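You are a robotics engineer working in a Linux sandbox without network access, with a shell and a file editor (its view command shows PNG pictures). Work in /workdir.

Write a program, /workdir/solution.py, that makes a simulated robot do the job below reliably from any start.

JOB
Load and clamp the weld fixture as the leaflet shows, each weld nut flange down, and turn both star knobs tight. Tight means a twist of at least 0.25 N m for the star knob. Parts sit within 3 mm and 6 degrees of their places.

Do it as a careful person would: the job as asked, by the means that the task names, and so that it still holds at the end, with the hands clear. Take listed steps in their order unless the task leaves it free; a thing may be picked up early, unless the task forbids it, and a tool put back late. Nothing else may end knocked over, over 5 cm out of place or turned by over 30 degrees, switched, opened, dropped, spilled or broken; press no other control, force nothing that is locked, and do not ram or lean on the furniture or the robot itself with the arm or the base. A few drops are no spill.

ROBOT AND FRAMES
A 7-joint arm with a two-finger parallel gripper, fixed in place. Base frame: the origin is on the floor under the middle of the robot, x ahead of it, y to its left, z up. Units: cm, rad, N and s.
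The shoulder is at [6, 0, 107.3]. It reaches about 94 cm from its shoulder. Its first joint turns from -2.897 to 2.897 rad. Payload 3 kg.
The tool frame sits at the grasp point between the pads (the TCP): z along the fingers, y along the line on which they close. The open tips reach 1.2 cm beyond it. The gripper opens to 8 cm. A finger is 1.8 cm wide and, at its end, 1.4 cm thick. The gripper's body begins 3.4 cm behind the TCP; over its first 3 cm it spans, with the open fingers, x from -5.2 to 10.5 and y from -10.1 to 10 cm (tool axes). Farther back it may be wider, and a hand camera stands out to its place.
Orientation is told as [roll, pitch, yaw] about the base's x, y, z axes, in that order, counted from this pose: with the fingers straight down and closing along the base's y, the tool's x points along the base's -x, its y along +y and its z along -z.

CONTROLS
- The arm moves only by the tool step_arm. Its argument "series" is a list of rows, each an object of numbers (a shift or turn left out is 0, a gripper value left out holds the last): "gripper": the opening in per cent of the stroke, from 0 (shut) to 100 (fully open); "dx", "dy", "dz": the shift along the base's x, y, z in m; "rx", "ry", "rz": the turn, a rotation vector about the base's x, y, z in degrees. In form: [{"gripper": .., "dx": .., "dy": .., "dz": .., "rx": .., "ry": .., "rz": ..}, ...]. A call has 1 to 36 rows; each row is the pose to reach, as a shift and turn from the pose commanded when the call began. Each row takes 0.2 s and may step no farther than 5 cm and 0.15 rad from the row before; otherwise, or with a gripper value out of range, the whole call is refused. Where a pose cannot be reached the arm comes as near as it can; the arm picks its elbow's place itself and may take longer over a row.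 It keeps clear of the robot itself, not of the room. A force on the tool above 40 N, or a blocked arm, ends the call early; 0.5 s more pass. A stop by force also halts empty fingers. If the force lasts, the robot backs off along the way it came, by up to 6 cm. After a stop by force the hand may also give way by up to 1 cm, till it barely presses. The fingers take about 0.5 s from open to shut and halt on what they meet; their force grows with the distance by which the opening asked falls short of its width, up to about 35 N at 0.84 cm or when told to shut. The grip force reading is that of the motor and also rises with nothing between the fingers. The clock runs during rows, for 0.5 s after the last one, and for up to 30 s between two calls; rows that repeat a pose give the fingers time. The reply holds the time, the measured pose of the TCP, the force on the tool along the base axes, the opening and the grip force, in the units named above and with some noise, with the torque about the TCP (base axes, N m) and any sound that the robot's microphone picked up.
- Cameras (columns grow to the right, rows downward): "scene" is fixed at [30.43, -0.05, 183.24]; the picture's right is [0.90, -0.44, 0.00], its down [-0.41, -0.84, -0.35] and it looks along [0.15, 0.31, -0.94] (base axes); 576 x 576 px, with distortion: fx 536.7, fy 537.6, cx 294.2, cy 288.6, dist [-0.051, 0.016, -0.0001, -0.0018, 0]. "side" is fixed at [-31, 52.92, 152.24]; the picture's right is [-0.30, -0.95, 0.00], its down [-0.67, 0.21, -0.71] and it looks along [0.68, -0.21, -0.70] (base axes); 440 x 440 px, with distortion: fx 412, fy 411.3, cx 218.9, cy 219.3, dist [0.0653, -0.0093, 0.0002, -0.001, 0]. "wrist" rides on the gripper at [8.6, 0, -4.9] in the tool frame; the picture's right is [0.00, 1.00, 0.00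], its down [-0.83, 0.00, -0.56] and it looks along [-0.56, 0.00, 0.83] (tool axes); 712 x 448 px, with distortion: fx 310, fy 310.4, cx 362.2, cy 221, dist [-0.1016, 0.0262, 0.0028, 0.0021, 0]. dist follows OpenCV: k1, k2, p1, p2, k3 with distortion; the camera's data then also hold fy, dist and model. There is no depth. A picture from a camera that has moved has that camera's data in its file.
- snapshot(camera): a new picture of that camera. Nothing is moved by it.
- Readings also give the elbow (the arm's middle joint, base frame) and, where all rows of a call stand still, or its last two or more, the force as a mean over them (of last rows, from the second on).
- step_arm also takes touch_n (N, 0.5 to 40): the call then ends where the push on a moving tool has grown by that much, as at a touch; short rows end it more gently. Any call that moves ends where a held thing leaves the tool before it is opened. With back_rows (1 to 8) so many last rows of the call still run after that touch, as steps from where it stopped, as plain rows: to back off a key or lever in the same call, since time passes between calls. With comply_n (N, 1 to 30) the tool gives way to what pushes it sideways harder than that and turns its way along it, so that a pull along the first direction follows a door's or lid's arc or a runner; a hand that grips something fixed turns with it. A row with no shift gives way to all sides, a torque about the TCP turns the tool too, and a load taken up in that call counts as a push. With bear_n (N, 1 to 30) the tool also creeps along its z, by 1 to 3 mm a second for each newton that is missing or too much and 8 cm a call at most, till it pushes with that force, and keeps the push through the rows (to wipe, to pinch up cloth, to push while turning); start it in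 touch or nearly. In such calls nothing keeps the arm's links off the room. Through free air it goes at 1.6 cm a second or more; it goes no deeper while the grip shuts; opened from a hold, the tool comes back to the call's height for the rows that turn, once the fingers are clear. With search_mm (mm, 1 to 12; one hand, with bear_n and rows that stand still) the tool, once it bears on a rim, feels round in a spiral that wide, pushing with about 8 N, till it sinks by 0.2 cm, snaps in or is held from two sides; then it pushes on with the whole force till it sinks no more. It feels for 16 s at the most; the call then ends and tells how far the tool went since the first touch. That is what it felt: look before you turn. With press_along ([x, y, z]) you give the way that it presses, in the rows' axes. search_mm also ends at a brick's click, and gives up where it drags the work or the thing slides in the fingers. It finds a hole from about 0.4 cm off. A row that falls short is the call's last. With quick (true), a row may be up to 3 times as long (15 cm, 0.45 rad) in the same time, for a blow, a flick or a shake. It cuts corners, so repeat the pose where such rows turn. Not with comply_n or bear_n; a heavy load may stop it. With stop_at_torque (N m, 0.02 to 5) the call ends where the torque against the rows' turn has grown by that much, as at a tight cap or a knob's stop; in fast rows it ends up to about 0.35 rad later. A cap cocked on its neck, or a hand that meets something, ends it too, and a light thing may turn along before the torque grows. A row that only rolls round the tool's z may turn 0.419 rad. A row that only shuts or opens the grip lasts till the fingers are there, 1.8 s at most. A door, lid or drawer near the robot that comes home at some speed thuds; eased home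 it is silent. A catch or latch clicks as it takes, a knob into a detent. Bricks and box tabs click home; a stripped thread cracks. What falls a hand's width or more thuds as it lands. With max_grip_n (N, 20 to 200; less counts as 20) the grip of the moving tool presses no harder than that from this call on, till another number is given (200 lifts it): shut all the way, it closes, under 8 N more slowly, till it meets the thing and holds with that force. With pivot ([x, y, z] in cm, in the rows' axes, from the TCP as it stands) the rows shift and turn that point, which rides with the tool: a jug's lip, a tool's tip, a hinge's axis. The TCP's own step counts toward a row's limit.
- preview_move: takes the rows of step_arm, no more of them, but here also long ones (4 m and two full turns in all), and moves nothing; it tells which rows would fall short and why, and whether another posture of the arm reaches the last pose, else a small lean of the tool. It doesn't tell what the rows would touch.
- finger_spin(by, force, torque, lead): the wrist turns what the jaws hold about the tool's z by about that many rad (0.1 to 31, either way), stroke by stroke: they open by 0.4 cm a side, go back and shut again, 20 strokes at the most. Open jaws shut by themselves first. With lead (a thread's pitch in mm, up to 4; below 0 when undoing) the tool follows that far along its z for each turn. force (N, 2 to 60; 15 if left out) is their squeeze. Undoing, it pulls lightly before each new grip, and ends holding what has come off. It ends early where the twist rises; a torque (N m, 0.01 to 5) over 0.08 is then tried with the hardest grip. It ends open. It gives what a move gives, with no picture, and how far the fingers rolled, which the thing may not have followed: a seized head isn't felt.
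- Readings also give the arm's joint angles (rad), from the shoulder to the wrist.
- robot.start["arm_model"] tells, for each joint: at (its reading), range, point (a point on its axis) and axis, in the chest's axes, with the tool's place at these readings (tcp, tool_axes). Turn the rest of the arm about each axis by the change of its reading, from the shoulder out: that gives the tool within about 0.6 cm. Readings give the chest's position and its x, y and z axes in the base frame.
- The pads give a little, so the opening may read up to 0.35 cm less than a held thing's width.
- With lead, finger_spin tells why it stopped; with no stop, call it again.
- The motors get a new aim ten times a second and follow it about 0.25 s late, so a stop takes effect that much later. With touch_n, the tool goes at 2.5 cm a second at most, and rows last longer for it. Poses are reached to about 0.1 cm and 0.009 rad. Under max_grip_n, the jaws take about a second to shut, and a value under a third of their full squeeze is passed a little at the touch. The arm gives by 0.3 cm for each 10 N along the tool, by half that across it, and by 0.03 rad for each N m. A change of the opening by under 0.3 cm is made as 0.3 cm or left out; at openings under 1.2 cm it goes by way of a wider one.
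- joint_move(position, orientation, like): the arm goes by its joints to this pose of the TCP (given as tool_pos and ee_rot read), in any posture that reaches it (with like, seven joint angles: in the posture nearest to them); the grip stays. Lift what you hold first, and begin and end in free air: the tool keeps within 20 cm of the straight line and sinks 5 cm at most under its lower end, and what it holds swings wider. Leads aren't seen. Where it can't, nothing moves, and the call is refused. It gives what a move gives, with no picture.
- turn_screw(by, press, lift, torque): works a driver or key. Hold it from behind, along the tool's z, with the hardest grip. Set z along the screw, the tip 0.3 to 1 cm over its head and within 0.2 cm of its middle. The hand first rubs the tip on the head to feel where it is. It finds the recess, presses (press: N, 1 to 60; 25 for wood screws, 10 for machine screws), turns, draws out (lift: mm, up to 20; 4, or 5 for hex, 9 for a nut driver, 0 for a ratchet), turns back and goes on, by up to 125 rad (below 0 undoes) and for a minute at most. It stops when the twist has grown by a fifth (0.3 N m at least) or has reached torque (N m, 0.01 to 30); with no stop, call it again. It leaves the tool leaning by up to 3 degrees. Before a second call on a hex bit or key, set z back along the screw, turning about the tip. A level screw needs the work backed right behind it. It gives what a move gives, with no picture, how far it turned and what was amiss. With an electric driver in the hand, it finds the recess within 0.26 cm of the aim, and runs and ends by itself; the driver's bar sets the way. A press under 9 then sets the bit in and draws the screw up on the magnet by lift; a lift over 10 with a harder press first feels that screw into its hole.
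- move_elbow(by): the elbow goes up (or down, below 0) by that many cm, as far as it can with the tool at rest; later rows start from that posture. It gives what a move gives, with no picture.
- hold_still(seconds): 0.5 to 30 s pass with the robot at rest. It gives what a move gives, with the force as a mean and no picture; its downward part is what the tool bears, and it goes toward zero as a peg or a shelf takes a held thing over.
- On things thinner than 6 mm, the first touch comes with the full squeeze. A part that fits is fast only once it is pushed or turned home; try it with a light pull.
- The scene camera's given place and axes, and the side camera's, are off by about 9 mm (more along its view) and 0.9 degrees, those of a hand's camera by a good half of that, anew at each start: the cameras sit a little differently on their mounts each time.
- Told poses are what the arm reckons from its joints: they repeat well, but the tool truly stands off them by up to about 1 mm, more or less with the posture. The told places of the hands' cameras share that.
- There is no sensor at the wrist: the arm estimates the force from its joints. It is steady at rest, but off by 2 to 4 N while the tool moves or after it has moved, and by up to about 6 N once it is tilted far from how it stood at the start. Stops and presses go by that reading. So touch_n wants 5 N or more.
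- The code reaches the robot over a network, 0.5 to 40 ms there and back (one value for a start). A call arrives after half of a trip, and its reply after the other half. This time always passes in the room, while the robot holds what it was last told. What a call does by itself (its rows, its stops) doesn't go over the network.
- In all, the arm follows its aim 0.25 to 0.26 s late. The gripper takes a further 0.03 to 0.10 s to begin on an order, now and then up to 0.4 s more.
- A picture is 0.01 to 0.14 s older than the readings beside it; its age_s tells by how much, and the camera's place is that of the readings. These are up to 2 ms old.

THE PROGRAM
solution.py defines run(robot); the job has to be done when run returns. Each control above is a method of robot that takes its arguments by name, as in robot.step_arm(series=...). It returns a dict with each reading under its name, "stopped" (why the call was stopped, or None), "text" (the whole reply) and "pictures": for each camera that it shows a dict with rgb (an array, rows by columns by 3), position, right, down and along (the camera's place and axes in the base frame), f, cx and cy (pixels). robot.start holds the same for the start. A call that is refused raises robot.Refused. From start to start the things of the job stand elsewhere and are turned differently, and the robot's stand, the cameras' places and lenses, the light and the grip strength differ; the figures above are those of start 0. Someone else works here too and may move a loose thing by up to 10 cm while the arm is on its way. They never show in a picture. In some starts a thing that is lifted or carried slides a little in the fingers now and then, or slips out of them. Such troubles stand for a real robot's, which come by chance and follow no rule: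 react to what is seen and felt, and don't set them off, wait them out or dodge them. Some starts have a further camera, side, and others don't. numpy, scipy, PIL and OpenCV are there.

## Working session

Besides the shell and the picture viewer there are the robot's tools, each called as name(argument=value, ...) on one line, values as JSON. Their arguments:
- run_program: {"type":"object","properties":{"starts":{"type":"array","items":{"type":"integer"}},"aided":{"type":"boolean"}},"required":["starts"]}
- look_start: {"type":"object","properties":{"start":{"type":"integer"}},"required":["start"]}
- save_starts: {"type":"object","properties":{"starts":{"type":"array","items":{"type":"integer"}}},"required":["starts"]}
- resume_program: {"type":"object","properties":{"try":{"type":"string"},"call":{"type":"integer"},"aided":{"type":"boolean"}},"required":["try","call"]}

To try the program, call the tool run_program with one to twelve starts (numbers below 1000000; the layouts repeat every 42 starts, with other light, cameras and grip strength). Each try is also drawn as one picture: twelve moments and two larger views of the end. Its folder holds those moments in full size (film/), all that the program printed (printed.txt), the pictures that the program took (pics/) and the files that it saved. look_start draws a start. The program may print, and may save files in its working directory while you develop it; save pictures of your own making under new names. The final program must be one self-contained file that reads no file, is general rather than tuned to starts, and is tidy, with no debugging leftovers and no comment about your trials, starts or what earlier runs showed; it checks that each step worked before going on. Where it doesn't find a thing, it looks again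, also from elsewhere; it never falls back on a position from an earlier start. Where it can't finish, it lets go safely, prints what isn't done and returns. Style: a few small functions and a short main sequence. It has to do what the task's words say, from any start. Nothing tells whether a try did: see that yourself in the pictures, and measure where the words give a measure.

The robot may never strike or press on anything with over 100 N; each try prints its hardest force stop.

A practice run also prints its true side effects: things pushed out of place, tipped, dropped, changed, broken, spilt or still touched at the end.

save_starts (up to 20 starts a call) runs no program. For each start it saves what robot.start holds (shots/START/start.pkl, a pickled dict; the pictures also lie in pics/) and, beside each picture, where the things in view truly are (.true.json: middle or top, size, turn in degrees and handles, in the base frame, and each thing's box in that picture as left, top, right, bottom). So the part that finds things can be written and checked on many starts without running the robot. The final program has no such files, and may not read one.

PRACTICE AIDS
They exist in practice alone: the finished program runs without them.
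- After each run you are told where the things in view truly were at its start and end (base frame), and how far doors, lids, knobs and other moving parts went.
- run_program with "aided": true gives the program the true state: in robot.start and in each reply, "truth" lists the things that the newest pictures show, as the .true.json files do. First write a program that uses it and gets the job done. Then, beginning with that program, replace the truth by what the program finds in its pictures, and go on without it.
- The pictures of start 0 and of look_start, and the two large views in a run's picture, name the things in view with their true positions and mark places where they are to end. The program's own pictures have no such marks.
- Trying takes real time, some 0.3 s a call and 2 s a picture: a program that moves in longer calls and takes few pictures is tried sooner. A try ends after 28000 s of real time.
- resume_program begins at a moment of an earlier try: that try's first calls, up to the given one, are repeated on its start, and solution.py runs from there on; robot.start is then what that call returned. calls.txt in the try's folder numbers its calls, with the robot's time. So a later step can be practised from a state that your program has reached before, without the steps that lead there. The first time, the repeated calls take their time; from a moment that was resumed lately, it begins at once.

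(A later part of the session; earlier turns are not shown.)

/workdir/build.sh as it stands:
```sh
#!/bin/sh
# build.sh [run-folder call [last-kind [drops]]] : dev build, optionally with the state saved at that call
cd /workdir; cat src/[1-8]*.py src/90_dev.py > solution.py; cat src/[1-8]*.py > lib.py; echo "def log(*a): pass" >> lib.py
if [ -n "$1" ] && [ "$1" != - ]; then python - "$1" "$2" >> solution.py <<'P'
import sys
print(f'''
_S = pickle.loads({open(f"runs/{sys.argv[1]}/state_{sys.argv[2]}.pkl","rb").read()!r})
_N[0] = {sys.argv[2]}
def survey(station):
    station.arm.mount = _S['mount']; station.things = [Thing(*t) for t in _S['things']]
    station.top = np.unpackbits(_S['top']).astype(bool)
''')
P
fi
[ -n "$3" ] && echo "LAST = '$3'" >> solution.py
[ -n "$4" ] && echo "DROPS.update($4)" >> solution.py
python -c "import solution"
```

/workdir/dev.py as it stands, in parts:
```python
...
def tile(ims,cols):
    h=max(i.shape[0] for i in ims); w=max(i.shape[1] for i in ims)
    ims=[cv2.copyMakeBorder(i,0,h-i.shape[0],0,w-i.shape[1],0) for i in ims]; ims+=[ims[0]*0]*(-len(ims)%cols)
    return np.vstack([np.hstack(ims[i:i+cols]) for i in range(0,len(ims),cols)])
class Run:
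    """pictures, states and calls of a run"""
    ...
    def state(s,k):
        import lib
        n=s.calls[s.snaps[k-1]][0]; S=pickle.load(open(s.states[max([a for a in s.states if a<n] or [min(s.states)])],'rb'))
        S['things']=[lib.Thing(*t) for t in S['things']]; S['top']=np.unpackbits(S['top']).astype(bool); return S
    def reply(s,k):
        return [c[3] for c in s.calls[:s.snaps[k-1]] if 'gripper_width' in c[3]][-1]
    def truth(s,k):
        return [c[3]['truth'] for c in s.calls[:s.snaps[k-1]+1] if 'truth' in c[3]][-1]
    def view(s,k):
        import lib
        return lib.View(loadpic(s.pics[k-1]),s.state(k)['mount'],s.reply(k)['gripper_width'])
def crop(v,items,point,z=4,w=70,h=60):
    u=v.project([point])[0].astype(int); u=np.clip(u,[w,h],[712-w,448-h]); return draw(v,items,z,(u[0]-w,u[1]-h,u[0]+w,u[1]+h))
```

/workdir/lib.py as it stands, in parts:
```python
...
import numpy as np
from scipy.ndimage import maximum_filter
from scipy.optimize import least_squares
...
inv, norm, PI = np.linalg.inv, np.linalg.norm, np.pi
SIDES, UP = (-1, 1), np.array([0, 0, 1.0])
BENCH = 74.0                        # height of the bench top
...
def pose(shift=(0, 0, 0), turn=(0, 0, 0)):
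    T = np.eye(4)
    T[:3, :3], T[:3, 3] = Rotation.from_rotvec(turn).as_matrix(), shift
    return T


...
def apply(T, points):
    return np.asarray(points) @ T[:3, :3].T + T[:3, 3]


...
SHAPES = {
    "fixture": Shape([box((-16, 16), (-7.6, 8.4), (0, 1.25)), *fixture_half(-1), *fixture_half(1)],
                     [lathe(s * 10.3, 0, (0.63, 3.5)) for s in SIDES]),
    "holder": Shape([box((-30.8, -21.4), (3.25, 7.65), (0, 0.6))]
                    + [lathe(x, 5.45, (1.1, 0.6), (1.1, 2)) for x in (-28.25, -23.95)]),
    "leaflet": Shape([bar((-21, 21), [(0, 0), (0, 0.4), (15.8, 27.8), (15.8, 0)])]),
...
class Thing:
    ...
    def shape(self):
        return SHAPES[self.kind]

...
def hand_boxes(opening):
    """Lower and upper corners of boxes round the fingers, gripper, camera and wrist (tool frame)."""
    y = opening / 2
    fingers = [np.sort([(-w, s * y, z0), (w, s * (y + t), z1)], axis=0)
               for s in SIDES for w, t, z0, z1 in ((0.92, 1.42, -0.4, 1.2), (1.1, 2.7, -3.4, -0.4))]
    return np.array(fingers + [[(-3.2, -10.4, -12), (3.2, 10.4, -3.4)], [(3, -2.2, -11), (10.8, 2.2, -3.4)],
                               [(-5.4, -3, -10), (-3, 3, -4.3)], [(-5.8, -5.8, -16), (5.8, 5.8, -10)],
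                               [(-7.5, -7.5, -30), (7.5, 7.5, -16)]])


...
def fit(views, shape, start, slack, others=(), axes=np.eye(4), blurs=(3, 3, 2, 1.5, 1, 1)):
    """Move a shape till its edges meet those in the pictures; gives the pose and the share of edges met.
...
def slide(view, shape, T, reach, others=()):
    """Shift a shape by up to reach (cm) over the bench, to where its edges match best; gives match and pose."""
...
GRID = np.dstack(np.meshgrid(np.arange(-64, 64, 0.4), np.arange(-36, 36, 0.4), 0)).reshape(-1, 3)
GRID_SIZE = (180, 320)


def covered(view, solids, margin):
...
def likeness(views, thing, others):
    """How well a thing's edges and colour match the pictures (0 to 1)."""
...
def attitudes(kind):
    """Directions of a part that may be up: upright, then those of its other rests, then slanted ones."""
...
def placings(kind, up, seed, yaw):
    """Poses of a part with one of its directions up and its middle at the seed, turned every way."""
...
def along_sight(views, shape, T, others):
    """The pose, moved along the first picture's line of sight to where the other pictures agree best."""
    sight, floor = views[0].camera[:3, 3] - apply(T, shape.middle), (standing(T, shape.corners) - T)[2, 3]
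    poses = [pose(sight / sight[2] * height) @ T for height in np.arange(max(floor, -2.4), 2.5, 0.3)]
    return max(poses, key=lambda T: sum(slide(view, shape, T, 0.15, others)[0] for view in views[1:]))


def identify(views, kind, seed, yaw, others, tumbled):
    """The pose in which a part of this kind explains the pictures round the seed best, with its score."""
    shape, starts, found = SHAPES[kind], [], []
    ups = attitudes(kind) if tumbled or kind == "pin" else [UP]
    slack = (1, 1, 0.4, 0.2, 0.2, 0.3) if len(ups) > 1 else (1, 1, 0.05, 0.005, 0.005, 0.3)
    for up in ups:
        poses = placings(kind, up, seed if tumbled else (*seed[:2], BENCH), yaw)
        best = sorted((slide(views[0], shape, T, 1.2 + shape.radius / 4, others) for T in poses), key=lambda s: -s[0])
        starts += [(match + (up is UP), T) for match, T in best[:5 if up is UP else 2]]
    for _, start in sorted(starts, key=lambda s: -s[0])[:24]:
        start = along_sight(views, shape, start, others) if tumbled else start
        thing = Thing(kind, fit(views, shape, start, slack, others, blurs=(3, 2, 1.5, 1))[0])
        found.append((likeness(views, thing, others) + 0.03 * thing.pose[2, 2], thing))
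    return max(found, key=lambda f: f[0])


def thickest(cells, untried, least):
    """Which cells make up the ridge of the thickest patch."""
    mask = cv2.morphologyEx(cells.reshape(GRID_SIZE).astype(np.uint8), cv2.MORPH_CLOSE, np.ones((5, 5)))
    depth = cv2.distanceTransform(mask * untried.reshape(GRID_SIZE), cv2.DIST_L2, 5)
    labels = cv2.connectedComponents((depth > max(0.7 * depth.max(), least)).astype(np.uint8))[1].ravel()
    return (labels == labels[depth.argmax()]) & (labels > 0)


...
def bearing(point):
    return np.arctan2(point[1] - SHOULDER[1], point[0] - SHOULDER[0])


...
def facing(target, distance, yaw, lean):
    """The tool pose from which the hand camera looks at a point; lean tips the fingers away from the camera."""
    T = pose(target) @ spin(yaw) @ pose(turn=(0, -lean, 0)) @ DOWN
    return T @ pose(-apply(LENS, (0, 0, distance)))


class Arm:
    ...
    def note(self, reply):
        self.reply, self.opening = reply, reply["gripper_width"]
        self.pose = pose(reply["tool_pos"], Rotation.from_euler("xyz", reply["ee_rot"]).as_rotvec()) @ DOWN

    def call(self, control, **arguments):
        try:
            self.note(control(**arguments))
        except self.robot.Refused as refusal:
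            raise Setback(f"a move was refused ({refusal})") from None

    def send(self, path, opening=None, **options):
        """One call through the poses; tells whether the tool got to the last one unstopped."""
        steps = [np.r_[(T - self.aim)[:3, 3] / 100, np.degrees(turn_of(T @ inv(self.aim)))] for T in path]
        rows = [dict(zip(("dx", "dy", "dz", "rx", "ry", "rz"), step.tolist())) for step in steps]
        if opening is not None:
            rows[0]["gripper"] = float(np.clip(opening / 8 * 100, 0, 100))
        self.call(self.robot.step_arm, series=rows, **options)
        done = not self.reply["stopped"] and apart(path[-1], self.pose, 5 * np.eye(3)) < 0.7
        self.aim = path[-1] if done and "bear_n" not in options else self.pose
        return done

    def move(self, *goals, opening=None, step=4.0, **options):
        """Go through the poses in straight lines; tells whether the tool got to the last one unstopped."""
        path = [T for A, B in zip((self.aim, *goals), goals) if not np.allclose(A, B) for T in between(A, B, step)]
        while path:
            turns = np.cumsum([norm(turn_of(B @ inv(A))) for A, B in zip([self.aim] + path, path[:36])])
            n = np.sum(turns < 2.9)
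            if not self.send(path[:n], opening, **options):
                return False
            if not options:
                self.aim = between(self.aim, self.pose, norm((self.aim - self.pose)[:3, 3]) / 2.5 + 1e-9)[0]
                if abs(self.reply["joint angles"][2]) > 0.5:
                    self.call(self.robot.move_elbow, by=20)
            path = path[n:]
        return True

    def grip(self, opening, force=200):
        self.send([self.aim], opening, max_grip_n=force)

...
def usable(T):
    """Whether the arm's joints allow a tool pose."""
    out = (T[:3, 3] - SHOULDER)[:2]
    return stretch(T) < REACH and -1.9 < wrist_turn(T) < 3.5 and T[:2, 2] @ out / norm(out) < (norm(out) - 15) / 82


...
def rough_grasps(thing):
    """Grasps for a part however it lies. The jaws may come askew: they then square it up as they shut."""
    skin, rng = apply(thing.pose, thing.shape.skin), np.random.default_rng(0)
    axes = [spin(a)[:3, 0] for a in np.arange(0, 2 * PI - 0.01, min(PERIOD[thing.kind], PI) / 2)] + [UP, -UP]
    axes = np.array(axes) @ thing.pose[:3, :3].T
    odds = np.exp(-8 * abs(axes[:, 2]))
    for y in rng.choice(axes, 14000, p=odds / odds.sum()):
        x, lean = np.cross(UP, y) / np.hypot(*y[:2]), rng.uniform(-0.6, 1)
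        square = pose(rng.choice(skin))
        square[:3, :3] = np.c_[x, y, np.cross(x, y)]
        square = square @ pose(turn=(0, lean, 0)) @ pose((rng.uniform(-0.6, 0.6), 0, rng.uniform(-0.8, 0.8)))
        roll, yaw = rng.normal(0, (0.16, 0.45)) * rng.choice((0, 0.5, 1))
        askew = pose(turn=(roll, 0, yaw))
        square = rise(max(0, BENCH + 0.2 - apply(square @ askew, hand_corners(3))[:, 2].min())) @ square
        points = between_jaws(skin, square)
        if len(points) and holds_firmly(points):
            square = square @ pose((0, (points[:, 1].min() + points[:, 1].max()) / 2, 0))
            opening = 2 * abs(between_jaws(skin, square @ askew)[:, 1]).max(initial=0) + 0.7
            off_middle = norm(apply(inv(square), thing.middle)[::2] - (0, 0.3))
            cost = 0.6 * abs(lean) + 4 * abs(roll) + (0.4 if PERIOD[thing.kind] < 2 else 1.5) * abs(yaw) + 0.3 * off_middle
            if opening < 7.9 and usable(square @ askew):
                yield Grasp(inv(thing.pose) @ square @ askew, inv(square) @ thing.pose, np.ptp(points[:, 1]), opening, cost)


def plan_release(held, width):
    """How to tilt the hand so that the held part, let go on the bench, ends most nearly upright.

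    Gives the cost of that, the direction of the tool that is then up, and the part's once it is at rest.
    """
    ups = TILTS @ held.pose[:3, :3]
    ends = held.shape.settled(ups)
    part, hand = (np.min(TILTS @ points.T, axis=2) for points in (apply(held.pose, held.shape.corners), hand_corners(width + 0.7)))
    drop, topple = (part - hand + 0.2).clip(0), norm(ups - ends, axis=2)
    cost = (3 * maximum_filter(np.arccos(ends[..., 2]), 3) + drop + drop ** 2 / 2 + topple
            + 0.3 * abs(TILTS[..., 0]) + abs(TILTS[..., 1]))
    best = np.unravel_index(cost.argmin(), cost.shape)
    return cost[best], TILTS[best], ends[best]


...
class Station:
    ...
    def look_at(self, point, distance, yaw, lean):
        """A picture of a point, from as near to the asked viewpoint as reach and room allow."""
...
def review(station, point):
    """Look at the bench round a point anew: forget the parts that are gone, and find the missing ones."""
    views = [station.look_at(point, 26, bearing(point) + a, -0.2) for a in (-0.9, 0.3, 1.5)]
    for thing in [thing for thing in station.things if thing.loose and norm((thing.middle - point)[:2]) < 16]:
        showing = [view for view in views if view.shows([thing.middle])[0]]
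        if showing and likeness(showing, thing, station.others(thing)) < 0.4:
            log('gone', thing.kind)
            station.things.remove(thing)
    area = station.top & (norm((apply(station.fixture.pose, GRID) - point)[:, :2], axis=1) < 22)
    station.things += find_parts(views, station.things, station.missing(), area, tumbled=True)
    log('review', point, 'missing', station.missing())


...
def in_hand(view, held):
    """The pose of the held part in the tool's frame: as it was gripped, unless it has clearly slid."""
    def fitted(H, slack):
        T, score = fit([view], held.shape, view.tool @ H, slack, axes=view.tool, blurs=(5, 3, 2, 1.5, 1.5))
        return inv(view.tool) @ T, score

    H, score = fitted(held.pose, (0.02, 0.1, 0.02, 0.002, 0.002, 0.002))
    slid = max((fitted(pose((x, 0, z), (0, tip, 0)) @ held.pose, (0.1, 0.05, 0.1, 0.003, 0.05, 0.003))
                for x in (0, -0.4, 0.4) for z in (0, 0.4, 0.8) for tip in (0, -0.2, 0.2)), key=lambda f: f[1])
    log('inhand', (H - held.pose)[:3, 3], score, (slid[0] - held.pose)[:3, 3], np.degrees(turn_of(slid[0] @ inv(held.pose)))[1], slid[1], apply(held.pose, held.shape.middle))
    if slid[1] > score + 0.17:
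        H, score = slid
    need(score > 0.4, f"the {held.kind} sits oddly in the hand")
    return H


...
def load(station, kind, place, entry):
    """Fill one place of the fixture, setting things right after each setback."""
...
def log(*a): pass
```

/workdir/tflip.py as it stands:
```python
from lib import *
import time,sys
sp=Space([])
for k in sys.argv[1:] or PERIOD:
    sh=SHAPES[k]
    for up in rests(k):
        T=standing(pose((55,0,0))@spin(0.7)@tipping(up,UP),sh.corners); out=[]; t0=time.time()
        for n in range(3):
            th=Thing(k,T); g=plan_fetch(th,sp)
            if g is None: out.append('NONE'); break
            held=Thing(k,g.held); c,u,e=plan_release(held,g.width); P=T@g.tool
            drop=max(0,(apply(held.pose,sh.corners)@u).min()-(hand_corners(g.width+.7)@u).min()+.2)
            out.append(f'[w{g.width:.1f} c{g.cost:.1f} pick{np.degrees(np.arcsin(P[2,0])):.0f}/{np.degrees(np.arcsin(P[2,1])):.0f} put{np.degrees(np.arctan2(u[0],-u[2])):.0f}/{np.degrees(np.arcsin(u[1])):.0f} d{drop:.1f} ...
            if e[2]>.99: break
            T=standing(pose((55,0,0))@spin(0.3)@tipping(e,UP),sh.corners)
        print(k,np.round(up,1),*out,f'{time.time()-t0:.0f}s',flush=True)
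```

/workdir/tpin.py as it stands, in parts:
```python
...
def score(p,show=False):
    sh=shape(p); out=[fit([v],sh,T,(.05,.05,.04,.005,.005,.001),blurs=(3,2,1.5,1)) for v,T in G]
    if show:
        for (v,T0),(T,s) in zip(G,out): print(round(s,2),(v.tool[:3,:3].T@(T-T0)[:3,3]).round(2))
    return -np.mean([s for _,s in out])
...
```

run_program(starts=[15,16,17], aided=true)

```text
start 15: the program ran to its end; ended at 1635 s after 750 calls; force stops 0; side effects: none; picture: runs/020_start15/film.png
truly, at the start (base frame, cm): backing block middle [43.6, 68.6, 76.0], turned -11.0 degrees; hinge pillar middle [33.8, 18.8, 74.9], turned 123.0 degrees; door stay bracket middle [82.0, 19.1, 75.9], turned -171.0 degrees; pilot pin middle [42.1, 25.7, 76.5], turned -50.0 degrees; hinge doubler middle [34.6, 63.6, 74.7], turned 121.0 degrees; angle cleat middle [54.3, 9.1, 75.2], turned 150.0 degrees; clamp strap middle [49.1, 3.4, 74.6], turned -131.0 degrees; pilot pin middle [65.7, 29.4, 76.5], turned 70.0 degrees; hinge doubler middle [13.1, 59.1, 74.7], turned -134.0 degrees; angle cleat middle [69.5, 10.2, 75.2], turned -89.0 degrees; clamp strap middle [83.3, -1.1, 74.6], turned -83.0 degrees; weld nut middle [9.1, 47.8, 74.5], turned -123.0 degrees; weld nut middle [27.2, 43.1, 74.5], turned -50.0 degrees; weld nut middle [15.6, 43.6, 74.5], turned 131.0 degrees; weld nut middle [20.1, 31.1, 74.5], turned 92.0 degrees; star knob middle [59.0, -3.7, 75.0], turned 118.0 degrees
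truly, at the end (base frame, cm): backing block middle [50.6, 29.3, 77.4], turned -45.0 degrees; hinge pillar middle [50.6, 29.3, 77.2], turned 135.0 degrees; door stay bracket middle [50.6, 29.3, 79.0], turned -45.0 degrees; pilot pin middle [57.9, 22.1, 78.3], turned 69.0 degrees; hinge doubler middle [54.7, 25.2, 77.8], turned 135.0 degrees; angle cleat middle [43.6, 30.7, 77.7], turned -45.0 degrees; clamp strap middle [43.6, 40.4, 78.8], turned -45.0 degrees; pilot pin middle [43.3, 36.6, 78.3], turned 175.0 degrees; hinge doubler middle [46.5, 33.5, 77.8], turned 135.0 degrees; angle cleat middle [51.9, 22.5, 77.7], turned -45.0 degrees; clamp strap middle [61.7, 22.5, 78.8], turned -46.0 degrees; weld nut middle [53.6, 26.4, 78.9], turned -165.0 degrees; weld nut middle [55.7, 24.2, 78.9], turned -105.0 degrees; weld nut middle [47.5, 32.4, 78.9], turned 75.0 degrees; weld nut middle [45.4, 34.6, 78.9], turned 75.0 degrees; star knob middle [62.6, 23.3, 80.4], turned 156.0 degrees
pin: dropped on purpose
block: the block is not where it was
block: dropped on purpose
doubler: dropped on purpose
doubler: the doubler sits oddly in the hand
nut: dropped on purpose
bracket: dropped on purpose
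cleat: dropped on purpose
strap: dropped on purpose
knob: dropped on purpose
The fixture is loaded and both knobs are tight.

start 16: the program ran to its end; ended at 966 s after 491 calls; force stops 0; side effects: none; picture: runs/020_start16/film.png
truly, at the start (base frame, cm): backing block middle [2.2, 53.6, 76.0], turned -75.0 degrees; hinge pillar middle [19.6, 41.6, 74.9], turned -51.0 degrees; door stay bracket middle [55.5, 20.9, 75.9], turned 107.0 degrees; pilot pin middle [40.0, 57.0, 76.5], turned -73.0 degrees; hinge doubler middle [8.5, 64.2, 74.7], turned 63.0 degrees; angle cleat middle [52.3, 4.3, 75.2], turned -123.0 degrees; clamp strap middle [61.6, 34.6, 74.6], turned -130.0 degrees; pilot pin middle [27.0, 74.4, 76.5], turned 94.0 degrees; hinge doubler middle [-6.8, 61.3, 74.7], turned -158.0 degrees; angle cleat middle [64.0, 14.4, 75.2], turned 123.0 degrees; clamp strap middle [45.8, 11.0, 74.6], turned -137.0 degrees; weld nut middle [20.5, 71.7, 74.5], turned 108.0 degrees; weld nut middle [10.5, 74.4, 74.5], turned -29.0 degrees; weld nut middle [20.0, 56.5, 74.5], turned -161.0 degrees; weld nut middle [31.3, 70.8, 74.5], turned 78.0 degrees; star knob middle [70.8, 25.1, 75.0], turned 167.0 degrees
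truly, at the end (base frame, cm): backing block middle [40.0, 39.9, 77.4], turned 135.0 degrees; hinge pillar middle [39.9, 40.0, 77.2], turned -45.0 degrees; door stay bracket middle [39.9, 40.0, 79.0], turned -45.0 degrees; pilot pin middle [47.3, 32.7, 78.3], turned -159.0 degrees; hinge doubler middle [35.8, 44.1, 77.8], turned -45.0 degrees; angle cleat middle [33.1, 41.3, 77.7], turned -45.0 degrees; clamp strap middle [33.1, 51.2, 78.8], turned -45.0 degrees; pilot pin middle [32.7, 47.3, 78.3], turned 76.0 degrees; hinge doubler middle [44.0, 35.8, 77.8], turned 135.0 degrees; angle cleat middle [41.3, 33.1, 77.7], turned -45.0 degrees; clamp strap middle [52.7, 13.2, 74.6], turned -119.0 degrees; weld nut middle [36.9, 43.0, 79.0], turned 75.0 degrees; weld nut middle [43.0, 37.0, 79.0], turned -45.0 degrees; weld nut middle [45.1, 34.8, 79.0], turned -45.0 degrees; weld nut middle [34.8, 45.2, 79.0], turned 75.0 degrees; star knob middle [70.8, 25.1, 75.0], turned 167.0 degrees
pin: dropped on purpose
block: dropped on purpose
doubler: dropped on purpose
nut: dropped on purpose
bracket: dropped on purpose
cleat: dropped on purpose
strap: dropped on purpose
strap: the arm was stopped on its way
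strap: the arm was stopped on its way
strap: the arm was stopped on its way
strap: the arm was stopped on its way
strap: the arm was stopped on its way
strap: the arm was stopped on its way
strap: the arm was stopped on its way
strap: the arm was stopped on its way
strap: the arm was stopped on its way
strap: the arm was stopped on its way
strap: the arm was stopped on its way
strap: the arm was stopped on its way
strap: the arm was stopped on its way
strap: the arm was stopped on its way
Stopped, because a strap could not be loaded. Not done: strap, knob, knob.

start 17: the program ran to its end; ended at 1600 s after 748 calls; force stops 0; side effects: none; picture: runs/020_start17/film.png
truly, at the start (base frame, cm): backing block middle [11.3, 38.1, 76.0], turned -22.0 degrees; hinge pillar middle [28.3, 34.5, 74.9], turned -46.0 degrees; door stay bracket middle [54.0, 11.7, 75.9], turned -17.0 degrees; pilot pin middle [18.1, 79.8, 76.5], turned -82.0 degrees; hinge doubler middle [8.4, 46.9, 74.7], turned -60.0 degrees; angle cleat middle [46.9, 48.7, 75.2], turned -117.0 degrees; clamp strap middle [43.6, 18.5, 74.6], turned -175.0 degrees; pilot pin middle [23.6, 78.3, 76.5], turned 51.0 degrees; hinge doubler middle [3.2, 70.3, 74.7], turned -132.0 degrees; angle cleat middle [39.9, 10.1, 75.2], turned -98.0 degrees; clamp strap middle [65.4, 14.5, 74.6], turned 55.0 degrees; weld nut middle [26.9, 23.4, 74.5], turned -42.0 degrees; weld nut middle [19.3, 57.1, 74.5], turned 28.0 degrees; weld nut middle [-0.7, 57.4, 74.5], turned 69.0 degrees; weld nut middle [28.6, 75.6, 74.5], turned -17.0 degrees; star knob middle [52.2, 28.9, 75.0], turned 120.0 degrees
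truly, at the end (base frame, cm): backing block middle [36.4, 43.5, 77.4], turned -45.0 degrees; hinge pillar middle [36.4, 43.5, 77.2], turned -45.0 degrees; door stay bracket middle [36.4, 43.5, 79.0], turned -45.0 degrees; pilot pin middle [43.7, 36.2, 78.3], turned -70.0 degrees; hinge doubler middle [32.3, 47.6, 77.8], turned -45.0 degrees; angle cleat middle [37.7, 36.6, 77.7], turned -45.0 degrees; clamp strap middle [47.6, 36.6, 78.8], turned 135.0 degrees; pilot pin middle [29.1, 50.8, 78.3], turned 40.0 degrees; hinge doubler middle [40.6, 39.3, 77.8], turned 135.0 degrees; angle cleat middle [29.6, 44.8, 77.7], turned -45.0 degrees; clamp strap middle [29.5, 54.7, 78.8], turned -45.0 degrees; weld nut middle [31.3, 48.7, 78.9], turned -45.0 degrees; weld nut middle [41.6, 38.4, 78.9], turned 135.0 degrees; weld nut middle [39.5, 40.5, 78.9], turned 16.0 degrees; weld nut middle [33.4, 46.6, 78.9], turned -105.0 degrees; star knob middle [48.4, 37.4, 80.4], turned 50.0 degrees
pin: dropped on purpose
block: dropped on purpose
doubler: dropped on purpose
doubler: the doubler sits oddly in the hand
nut: dropped on purpose
bracket: dropped on purpose
bracket: the bracket didn't come up
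cleat: dropped on purpose
cleat: the arm was stopped on its way
strap: dropped on purpose
knob: dropped on purpose
The fixture is loaded and both knobs are tight.
```

```bash
cd /workdir; python rep.py 020
```

```text
## runs/020_start15 749/154 The fixture is loaded and both knobs are tight.

 26/10 pin: [11]note opped on purpose pin [-4.46 -7.59 11.70]; [14]saw pin 0.51 @-6,-13,0.7 t99;
 53/17 pin: [17]fetch up-0.1 c0.9; [21]saw pin 0.65 @-23,-12,0.8 t99; [21]fetch up-0.1 c0.8;
 103/28 block: [29]refit 0.4 s0.01; [29]! the block is not where it was @-33,23,8; [32]fetch up1.0 c1.6; [37]note ed on purpose block [-23.19 13.77 10.82]; [40]saw block 0.77 @-22,10,1.5 t90; [40]fetch up0.0 c0.1;
 183/50 doubler: [51]note d on purpose doubler [-31.10 10.18 9.85]; [54](no 0.35); [54]saw doubler 0.69 @-24,9,1.6 t26;
 211/57 doubler: [57]fetch up0.9 c0.2; [63]inhand 0.33 slid [0.08, 0.04, 0.09, 0.21, 0.47]; [63]! the doubler sits oddly in the hand @6,-0,10;
 258/69 nut: [70]note opped on purpose nut [-22.00 -4.94 9.69]; [73]saw nut 0.83 @-25,-3,0.5 t178;
 309/82 nut: [82]fetch up-1.0 c0.4; [86]saw nut 0.85 @-28,-8,0.5 t177; [86]fetch up-1.0 c0.4; [90]saw nut 0.85 @-28,-8,0.5 t177; [90]fetch up-1.0 c0.4; [94]saw nut 0.64 @-29,-8,0.9 t110; [94]fetch up-0.3 c0.4;
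 388/101 bracket: [102]note ed on purpose bracket [22.30 11.37 9.73]; [105]saw bracket 0.75 @23,8,2.1 t89; [105]fetch up0.0 c0.2;
 432/112 cleat: [113]note ped on purpose cleat [15.03 -10.27 9.70];
 470/122 strap: [123]grip 1.98/20.2; [123]note ped on purpose strap [13.42 -17.27 9.75]; [127]grip 1.98/20.1;
 498/129 strap: [130]grip 1.98/19.7;
 510/132 knob: [133]note ped on purpose knob [23.89 -14.87 10.17]; [136]saw knob 0.64 @25,-9,1.0 t178; [140]saw knob 0.94 @21,-2,1.0 t1 WRONG e6.56 t180;
 628/143 knob: [143]fetch up-1.0 c0.4; [147]saw knob 0.58 @27,-13,1.8 t90; [147]fetch up-0.0 c0.4;
## runs/020_start16 485/113 Stopped, because a strap could not be loaded. Not done: strap, knob, k

 23/10 pin: [11]note opped on purpose pin [-11.33 9.16 11.66]; [14]saw pin 0.55 @-7,11,0.9 t99;
 51/17 pin: [17]fetch up-0.1 c0.4;
 79/24 block: [25]note d on purpose block [-34.00 -15.88 10.85];
 120/34 doubler: [35]note d on purpose doubler [-31.04 -4.60 9.84];
 160/44 nut: [45]note opped on purpose nut [-25.29 -2.74 9.56]; [48]saw nut 0.81 @-35,-3,0.5 t173 WRONG e0.17 t180; [50]inhand 0.63 slid [0.07, 0.03, 0.04, -0.14, 0.88];
 186/51 nut: [53]inhand 0.37 slid [0.08, 0.04, 0.07, 0.1, 0.86];
 197/54 nut: [56]inhand 0.27 slid [0.01, 0.03, 0.3, -0.49, 0.85];
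 208/57 nut: [57]fetch up-1.0 c0.3; [61]saw nut 0.88 @-42,-1,0.5 t179; [61]fetch up-1.0 c0.5; [65]saw nut 0.71 @-42,-2,0.9 t100; [65]fetch up-0.2 c0.3;
 269/72 bracket: [73]note ed on purpose bracket [22.93 -2.10 9.68];
 295/79 cleat: [80]note pped on purpose cleat [29.56 -0.75 9.75]; [83]saw cleat 0.71 @28,3,0.2 t145; [85]inhand 0.62 slid [0.06, 0.04, 0.07, 1.37, 0.87];
 321/86 cleat: [86]fetch up-0.8 c0.6;
 349/93 strap: [94]grip 1.94/42.8; [94]note ped on purpose strap [17.90 -12.51 9.71]; [97]saw strap 0.94 @19,-12,1.0 t90; [102]grip 1.94/43.0;
 392/104 strap: [104]fetch up-0.0 c0.5; [108]saw strap 0.92 @27,-10,0.9 t90; [108]fetch up0.0 c0.4; [112]saw strap 0.91 @28,-11,0.9 t90; [112]fetch up0.0 c0.4; [113]! the arm was stopped on its way @27,-12,7; [113]! the arm was stopped on its way @27,-12,11; [113]! the arm was stopped on its way @27,-12,12;
## runs/020_start17 746/150 The fixture is loaded and both knobs are tight.

 26/10 pin: [11]note pped on purpose pin [-30.70 13.37 11.70];
 67/20 block: [21]note d on purpose block [-11.43 -17.99 10.90]; [24]saw block 0.68 @-11,-18,1.4 t91; [24]fetch up-0.0 c0.8; [30]inhand 0.58 slid [0.08, -0.01, 0.07, 1.5, 0.77];
 121/34 doubler: [35]refit 0.7 s0.74; [35]note  on purpose doubler [-18.19 -13.22 9.86]; [40]inhand 0.39 slid [0.07, 0.01, 0.1, 0.34, 0.52]; [40]! the doubler sits oddly in the hand @-6,0,10;
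 179/49 nut: [50]note opped on purpose nut [-21.74 -2.03 9.69]; [53]saw nut 0.81 @-17,3,1.0 t103; [55]inhand 0.58 slid [0.06, -0.01, 0.05, -0.36, 0.86];
 218/59 nut: [61]inhand 0.36 slid [0.02, -0.01, 0.1, -0.01, 0.93];
 230/62 nut: [62]fetch up-0.2 c0.5;
 259/69 bracket: [70]note ed on purpose bracket [26.80 -7.96 9.71]; [73]saw bracket 0.64 @25,-4,1.6 t98; [73]fetch up-0.1 c0.1; [74]refit 0.0 s0.48; [74]! the bracket didn't come up @26,-6,7; [77]saw bracket 0.76 @25,-8,1.5 t97; [77]fetch up-0.1 c0.3;
 319/84 cleat: [85]note ped on purpose cleat [24.91 -21.39 9.73]; [90]inhand 0.52 slid [0.11, -0.01, 0.04, 0.44, 0.8];
 346/91 cleat: [92]! the arm was stopped on its way @3,11,7;
 392/102 strap: [103]grip 1.98/20.6; [103]note pped on purpose strap [15.90 -9.20 9.70]; [106]saw strap 0.90 @20,-16,1.0 t90; [107]grip 1.98/20.5;
 418/109 strap: [109]fetch up0.0 c0.4; [113]saw strap 0.94 @27,-11,0.9 t90; [113]fetch up0.0 c0.8; [114]grip 1.2/8.38; [117]saw strap 0.90 @26,-10,1.0 t90; [117]fetch up0.0 c0.4; [121]saw strap 0.88 @28,-11,1.1 t90; [121]fetch up0.0 c0.4; [125]saw strap 0.87 @28,-11,1.0 t90; [125]fetch up-0.0 c0.4; [129]saw strap 0.86 @30,-10,0.6 t1 WRONG e0.09 t180; [130]grip 1.98/21.3;
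 520/132 knob: [133]note opped on purpose knob [19.43 0.18 10.18]; [136]saw knob 0.64 @24,-2,1.0 t179;
 624/139 knob: [139]fetch up-1.0 c0.4; [143]saw knob 0.60 @29,-1,1.7 t90; [143]fetch up0.0 c0.3;
```

```bash
cd /workdir; grep -hE "^[0-9]+/(1[78]|2[12]|8[2-9]|9[01]) (fetch|set down|grip)" runs/020_start15/log.txt | cut -c1-150; echo; grep -hE "^[0-9]+/(10[4-9]|11[0-3]) (fetch|set down|grip|SETB)" runs/020_start16/log.txt | head -11| cut -c1-190; python - <<'P'
from dev import *
from lib import *
r=Run('020_start16')
for c in r.calls:
    if c[3].get('stopped') is None and c[1]=='step_arm' and 425<c[0]<436: print(c[0],len(c[2]['series']),c[3]['tool_pos'],c[3]['ee_rot'],c[3]['joint angles'])
    elif c[1]=='move_elbow' and c[0]>420 and c[0]<440: print(c[0],'elbow',c[3]['joint angles'])
for k in (50,53,56):
    rp=r.reply(k); v=r.view(k); t=[t for t in r.truth(k) if t['name']=='weld nut']; t=min(t,key=lambda t:norm(np.array(t['centre'])-rp['tool_pos'])); print(k,apply(inv(v.tool),t['centre']).round(2),t['tilt'])
P
grep -hE "^[0-9]+/(49|5[0-6]) (refit|inhand|grip)" runs/020_start16/log.txt | cut -c1-150
```

```text
53/17 fetch pin [-5.29 -10.62 1.09] -0.15 0.90 [-0.20 -0.03 -0.98]
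57/18 grip 1.08 1.14 19.70
60/18 set down [-25.60 -13.60 4.85] [0.99 0.00 -0.17] 1.85 [0.04 0.02 0.01] 
69/21 fetch pin [-24.00 -12.50 1.15] -0.15 0.80 [-0.24 0.03 -0.97]
73/22 grip 1.08 1.14 20.30
76/22 set down [-25.60 -13.60 4.85] [0.99 0.00 -0.17] 1.85 [-0.00 -0.02 -0.01] 
309/82 fetch nut [-24.66 -3.32 0.97] -1.00 0.40 [-0.21 0.01 -0.98]
314/83 grip 1.98 2.17 20.10
317/83 set down [-28.80 -8.80 1.90] [0.78 0.00 -0.62] 1.82 [0.05 0.01 0.08] stopped in row 11: the force on the tool changed b
326/86 fetch nut [-27.68 -7.74 0.96] -1.00 0.37 [-0.18 -0.02 -0.98]
330/87 grip 2.08 2.17 20.50
334/87 set down [-28.80 -8.80 1.73] [0.78 0.00 -0.62] 1.82 [0.02 0.01 0.06] stopped in row 10: the force on the tool changed b
343/90 fetch nut [-27.54 -7.78 0.96] -1.00 0.43 [-0.21 -0.02 -0.98]
347/91 grip 2.11 2.17 20.00
351/91 set down [-28.80 -8.80 2.00] [0.78 0.00 -0.62] 1.82 [-0.01 0.01 0.01] 

392/104 fetch strap [19.16 -11.44 1.00] -0.01 0.46 [0.50 -0.01 -0.87]
396/105 grip 1.19 1.20 42.70
399/105 set down [27.20 -12.00 3.25] [0.00 0.56 -0.83] -0.27 [-0.01 0.04 0.03] 
407/108 fetch strap [27.61 -10.14 0.93] 0.00 0.43 [-0.43 -0.00 -0.90]
411/109 grip 1.19 1.20 42.90
415/109 set down [27.20 -12.00 3.25] [-0.00 -0.56 -0.83] 2.73 [-0.01 0.05 -0.04] 
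429/112 fetch strap [28.46 -11.18 0.90] 0.00 0.44 [-0.43 -0.00 -0.90]
434/113 grip 1.19 1.20 43.40
437/113 SETBACK the arm was stopped on its way 921.80 [27.24 -11.65 6.83] 1.19 None
441/113 SETBACK the arm was stopped on its way 925.60 [27.15 -11.76 11.13] 1.19 None
445/113 SETBACK the arm was stopped on its way 928.70 [27.14 -11.75 11.15] 1.19 None
422 elbow [-1.97, 0.037, 2.246, 2.445, 0.173, 0.855, 0.777]
425 elbow [-1.836, 0.037, 2.115, 2.428, -0.112, 0.925, -0.222]
427 11 [51.35, 10.28, 94.04] [0.0, 0.199, 1.78] [-1.883, 0.054, 2.15, 2.477, -0.367, 0.742, -1.236]
428 elbow [-1.883, 0.052, 2.152, 2.475, -0.365, 0.742, -1.232]
430 14 [51.56, 12.82, 80.75] [-0.003, -0.441, 2.775] [-2.251, -0.564, 2.452, 2.166, 0.688, 1.058, -3.067]
431 elbow [-2.625, -0.456, 2.834, 2.189, 0.463, 0.951, -2.913]
433 12 [51.33, 12.87, 75.79] [-0.002, -0.448, 2.772] [-2.313, -0.677, 2.534, 2.131, 0.766, 1.004, -3.121]
434 1 [51.35, 12.89, 75.74] [-0.002, -0.448, 2.773] [-2.314, -0.679, 2.536, 2.129, 0.766, 1.004, -3.121]
435 2 [51.32, 12.85, 80.72] [-0.002, -0.448, 2.772] [-2.204, -0.585, 2.405, 2.162, 0.719, 1.084, -3.086]
436 elbow [-2.519, -0.476, 2.726, 2.183, 0.524, 0.981, -2.955]
50 [0.19 0.02 1.03] 0
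53 [0.11 0.05 1.12] 0
56 [0.24 0.   1.21] 2
177/49 refit [-0.10 0.01 -0.00] [0.03 0.02 0.68] 0.88 lean 0.00
179/49 grip 1.62 1.72 42.90
182/50 inhand [0.03 0.03 0.04] 0.63 [0.07 0.03 0.04] -0.14 0.88 [-0.05 0.00 0.98]
188/52 refit [-0.04 -0.05 0.00] [0.03 0.01 0.31] 0.87 lean 0.00
190/52 grip 1.62 1.72 42.50
193/53 inhand [0.03 0.04 0.04] 0.37 [0.08 0.04 0.07] 0.10 0.86 [-0.00 0.00 1.04]
199/55 refit [-0.10 -0.08 -0.00] [0.01 -0.04 0.27] 0.88 lean 0.00
201/55 grip 1.62 1.72 42.50
204/56 inhand [-0.00 0.04 -0.01] 0.27 [0.01 0.03 0.30] -0.49 0.85 [0.02 0.00 0.98]
```

```bash
cd /workdir; python - <<'P'
from dev import *
from lib import *
r=Run('020_start17')
def tr(k,name,near):
    return min([t for t in r.truth(k) if t['name']==name],key=lambda t:norm(np.array(t['centre'])[:2]-near[:2]))
F=r.state(129)['things'][0].pose; p=apply(F,(30,-10,.6))
ims=[crop(r.view(k),[],p,3,70,50) for k in (127,128,129)]
o=[t for t in r.state(104)['things'] if t.kind=='strap']; 
ims+=[crop(r.view(k),[],apply(F,(20,-16,.6)),3,70,50) for k in (104,)]
ims+=[crop(r.view(k),[],apply(F,(s*12.8,3,5)),1.5,140,100) for k,s in ((109,-1),(132,1))]
cv2.imwrite('v/a.png',tile(ims,3))
P
```

```text
(no output)
```

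View /workdir/v/a.png

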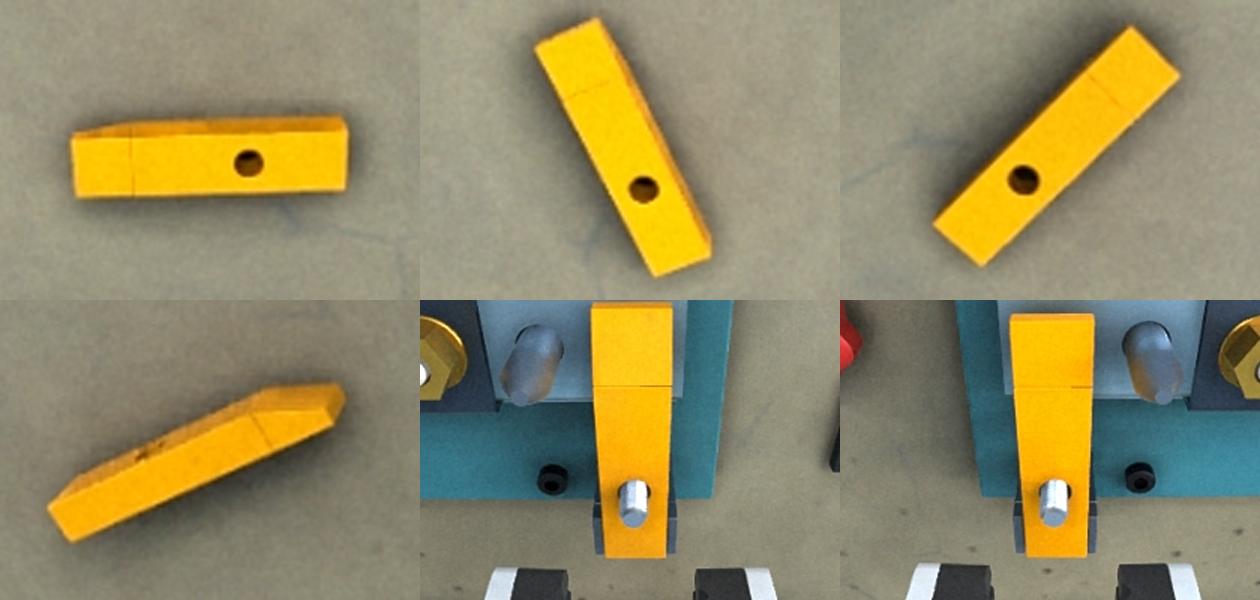

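```bash
cd /workdir; python - <<'P'
import glob,pickle,numpy as np
for d in sorted(glob.glob('runs/01[45]_*')+glob.glob('runs/020_*')):
    C=[c for c in pickle.load(open(d+'/calls.pkl','rb')) if 'joint angles' in c[3] and c[1]!='snapshot']; q=np.array([c[3]['joint angles'] for c in C])
    f=abs(q[:,2])>1.5; out=[]
    for i in np.flatnonzero(f[1:]&~f[:-1])+1:
        j=i+np.argmin(f[i:]) if not f[i:].all() else len(f)
        out.append(f'{C[i][0]}({C[i][1][:6]})x{j-i} {q[i-1,:3].round(1)}->{q[i,:3].round(1)} z{C[i][3]["tool_pos"][2]:.0f}')
    print(d[5:],sum(c[1]=='move_elbow' for c in C),*out[:3])
P
cat > tstrap.py <<'P'
from dev import *
from lib import *
import sys
def both(r,ks,kind,p):
    views=[r.view(k) for k in ks]; S=r.state(ks[0]); F=S['things'][0].pose; seed=apply(F,p)
    others=[t for t in S['things'] if t.kind!=kind or not t.loose]
    sc,t=identify(views,kind,seed,0,others,True); out=[f'{sc:.2f} up{t.pose[2,2]:.2f}']
    for ax in ((0,0,0),(0,PI,0)):
        T=t.pose@pose(t.shape.middle,ax)@pose(-t.shape.middle)
        T=fit(views,t.shape,T,(1,1,.4,.2,.2,.3),others,blurs=(3,2,1.5,1))[0]; x=Thing(kind,T)
        out.append(f'| up{T[2,2]:.3f} low{apply(T,x.shape.corners)[:,2].min()-74:.2f} '+' '.join(f'{likeness([v],x,others):.2f}' for v in views))
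    print(*out); return views,t
r=Run('020_start17')
views,t=both(r,(127,128,129),'strap',(30,-10,.6))
T=t.pose@pose(t.shape.middle,(0,PI,0))@pose(-t.shape.middle)
cv2.imwrite('v/a.png',tile([crop(v,[(t.shape,X)],t.middle,3,70,50) for X in (t.pose,T) for v in views],3))
both(Run('020_start15'),(124,125,126),'strap',(13,-17,.6))
P
python tstrap.py
```

```text
014_start1 6
014_start2 11
014_start3 10
014_start4 12
015_start10 8
015_start11 4
015_start12 13
015_start5 4
015_start6 9
015_start7 3
015_start8 7
015_start9 8
020_start15 26
020_start16 31 419(step_a)x69 [-0.9  0.5  1. ]->[-2.   0.1  2.3] z94
020_start17 32
0.86 up1.00 | up0.999 low-0.13 0.85 0.79 0.87 | up-1.000 low-0.03 0.90 0.84 0.88
0.93 up1.00 | up1.000 low-0.01 0.94 0.92 0.83 | up-1.000 low-0.08 0.83 0.85 0.80
```

View /workdir/v/a.png

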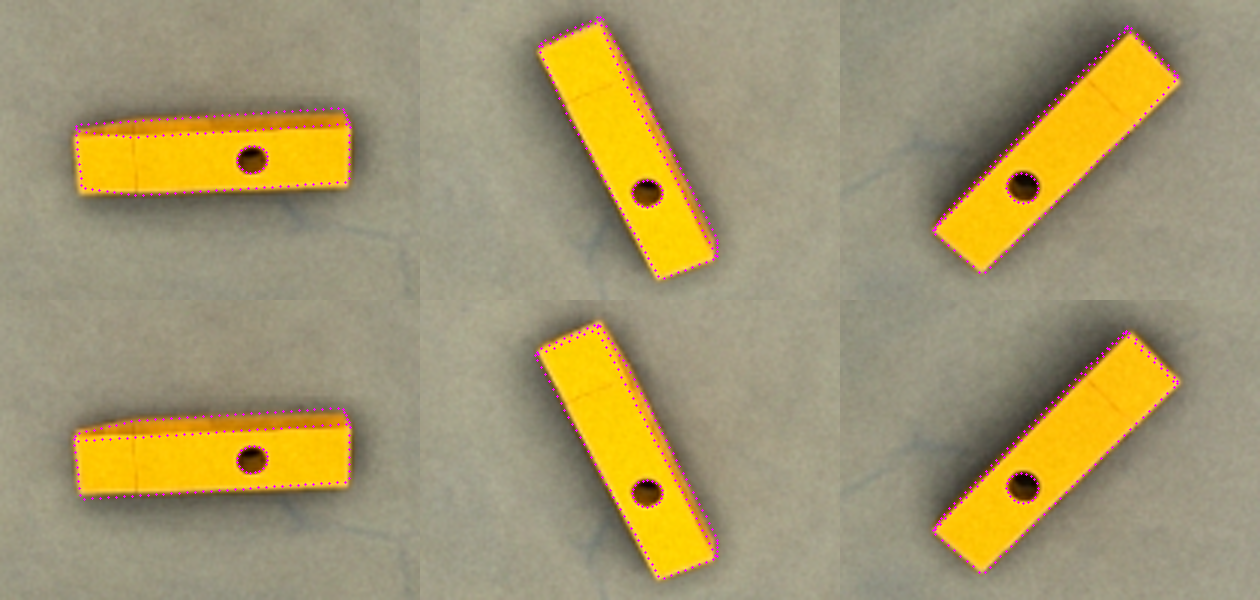

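```bash
cd /workdir; python - <<'P'
p='src/10_geometry.py'; s=open(p).read()
s=s.replace("import maximum_filter","import gaussian_filter").replace("[(-5.4, -3, -10), (-3, 3, -4.3)]","[(-5.25, -3, -10), (-3, 3, -4.4)]")
open(p,'w').write(s)
p='src/35_plan.py'; s=open(p).read()
s=s.replace("3 * maximum_filter(np.arccos(ends[..., 2]), 3)","4 * gaussian_filter(np.arccos(ends[..., 2]), 1.5, mode=\"nearest\")")
s=s.replace("if opening < 7.9 and usable(square @ askew):","if np.ptp(points[:, 1]) + 0.6 < opening < 7.9 and usable(square @ askew):")
open(p,'w').write(s)
p='src/25_find.py'; s=open(p).read()
a=s.index('def identify'); b=s.index('def thickest')
s=s[:a]+'''def identify(views, kind, seed, yaw, others, tumbled):
    """The pose in which a part of this kind explains the pictures round the seed best, with its score."""
    shape = SHAPES[kind]

    def matches(up, seed, count):
        poses = placings(kind, up, seed, yaw)
        return sorted((slide(views[0], shape, T, 1.2 + shape.radius / 4, others) for T in poses), key=lambda s: -s[0])[:count]

    def fitted(start, slack, bonus):
        thing = Thing(kind, fit(views, shape, start, slack, others, blurs=(3, 2, 1.5, 1))[0])
        return likeness(views, thing, others) + bonus, thing

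    found = [fitted(T, FLAT, 0.015) for _, T in matches(UP, (*seed[:2], BENCH), 5)]
    if tumbled or kind == "pin":
        starts = sorted((start for up in attitudes(kind) for start in matches(up, seed, 2)), key=lambda s: -s[0])
        found += [fitted(along_sight(views, shape, T, others), (1, 1, 0.4, 0.2, 0.2, 0.3), 0) for _, T in starts[:22]]
    best = max(found, key=lambda f: f[0]); log('margin', kind, best[0] - max([f[0] for f in found if f[1].pose[2, :3] @ best[1].pose[2, :3] < 0.8 and (abs(f[1].pose[2, 2] - best[1].pose[2, 2]) > 0.3)], default=0))
    return max(found, key=lambda f: f[0])


'''+s[b:]
s=s.replace("GRID_SIZE = (180, 320)\n","GRID_SIZE = (180, 320)\nFLAT = (1, 1, 0.05, 0.005, 0.005, 0.3)                          # the slack of a part that stays as it lies\n")
open(p,'w').write(s)
p='src/30_arm.py'; s=open(p).read()
s=s.replace('''                if abs(self.reply["joint angles"][2]) > 0.5:
                    self.call(self.robot.move_elbow, by=20)
''','''                self.raise_elbow()
''')
s=s.replace('''    def grip(self''','''    def raise_elbow(self):
        """Bring the elbow back over the arm's line, and undo a flip of the shoulder where there is room for that."""
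        joints = list(self.reply["joint angles"])
        if abs(joints[2]) > 1.3 and self.pose[2, 3] > BENCH + 14:
            self.call(self.robot.joint_move, position=self.reply["tool_pos"], orientation=self.reply["ee_rot"],
                      like=[float(bearing(self.pose[:3, 3])), 0, 0, *joints[3:]])
            log('note unflip', joints, self.reply["joint angles"], (self.pose - self.aim)[:3, 3])
            self.aim = self.pose
        elif abs(joints[2]) > 0.5:
            self.call(self.robot.move_elbow, by=20)

    def grip(self''')
s=s.replace('lean tips the fingers away from the camera."""','lean makes its view more oblique."""')
open(p,'w').write(s)
p='src/40_job.py'; s=open(p).read()
s=s.replace("station.look_at(point, 26, bearing(point) + a, -0.2) for a in (-0.9, 0.3, 1.5)","station.look_at(point, 25, bearing(point) + a, -0.05) for a in (-0.9, 0.3, 1.5)")
s=s.replace("(0.02, 0.1, 0.02, 0.002, 0.002, 0.002))","(0.035, 0.1, 0.035, 0.002, 0.002, 0.002))")
s=s.replace("    if slid[1] > score + 0.17:\n","    if slid[1] > score + 0.17 or score < 0.4:\n")
open(p,'w').write(s)
P
./build.sh 020_start16 392 strap; python tflip.py pin nut doubler strap cleat; python - <<'P'
from dev import *
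from lib import *
ims=[]
for n,k in (('020_start15',63),('020_start17',40)):
    r=Run(n); v=r.view(k); ims.append(v.rgb[...,::-1].astype(np.uint8)[100:,150:560])
cv2.imwrite('v/a.png',tile(ims,2))
P
```

```text
Traceback (most recent call last):
  File "/workdir/tflip.py", line 6, in <module>
    for up in rests(k):
              ^^^^^
NameError: name 'rests' is not defined
```

View /workdir/v/a.png

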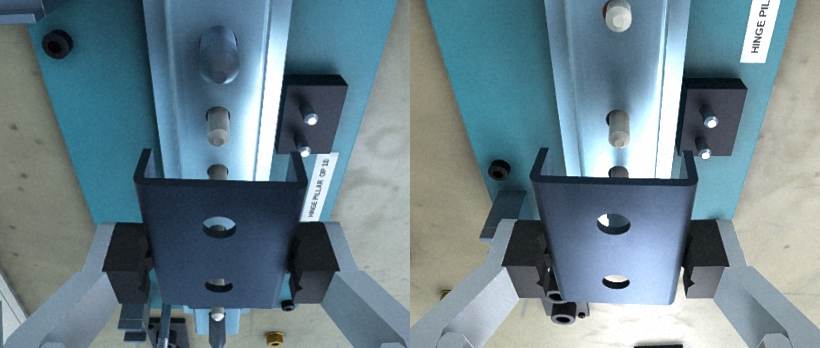

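```bash
cd /workdir; sed -i 's/for up in rests(k):/for up in [u for u in attitudes(k)[1:] if sh.settled(np.array(u))@u>.9999]:/' tflip.py; python tflip.py pin nut doubler strap cleat
```

```text
pin [ 1.   0.2 -0.2] [w1.1 c0.9 pick-25/1 put74/0 d0.2 t2 ->0] 4s
pin [ 0. -0. -1.] [w1.9 c0.0 pick0/0 put0/0 d0.0 t0 ->180] [w1.9 c0.0 pick0/0 put0/0 d0.0 t0 ->180] [w1.9 c0.0 pick0/0 put0/0 d0.0 t0 ->180] 19s
nut [ 1.   0.2 -0.1] [w2.2 c0.3 pick-11/9 put52/0 d0.0 t34 ->0] 6s
nut [ 1.  -0.2 -0.1] [w2.2 c0.3 pick-7/-9 put52/0 d0.0 t38 ->0] 6s
nut [ 0.8  0.5 -0.3] [w2.2 c0.4 pick-21/0 put52/0 d0.0 t32 ->0] 5s
nut [ 0. -0. -1.] [w2.2 c0.5 pick-25/-0 put52/0 d0.0 t11 ->97] [w2.2 c0.3 pick-11/-9 put52/0 d0.0 t34 ->0] 10s
doubler [ 1. -0. -0.] [w4.2 c0.4 pick-27/0 put52/0 d0.0 t12 ->0] 7s
doubler [0. 1. 0.] [w6.0 c0.5 pick-29/0 put52/0 d0.0 t9 ->0] 7s
doubler [-0. -0. -1.] [w4.2 c0.9 pick-23/-0 put80/0 d0.0 t14 ->90] [w4.2 c0.4 pick-27/-0 put52/0 d0.0 t11 ->0] 12s
strap [1. 0. 0.] [w1.2 c0.6 pick42/-0 put-17/-34 d0.0 t53 ->0] 5s
strap [-0. -0. -1.] [w2.0 c1.2 pick-25/-0 put86/0 d0.0 t65 ->0] 5s
strap [-0. -1. -0.] [w2.0 c0.4 pick-27/0 put52/0 d0.0 t11 ->0] 8s
strap [-1. -0. -0.] [w1.2 c0.6 pick48/0 put-17/34 d0.0 t53 ->0] 5s
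cleat [1. 0. 0.] [w3.4 c0.4 pick-28/0 put46/0 d0.0 t16 ->0] 5s
cleat [-0.  1. -0.] [w3.6 c0.4 pick-27/0 put52/0 d0.0 t11 ->0] 5s
cleat [-0.  -0.6 -0.8] [w3.6 c0.7 pick-25/-0 put63/0 d0.0 t55 ->0] 6s
cleat [-1.  0.  0.] [w3.4 c0.7 pick57/0 put-17/0 d0.0 t16 ->0] 5s
```

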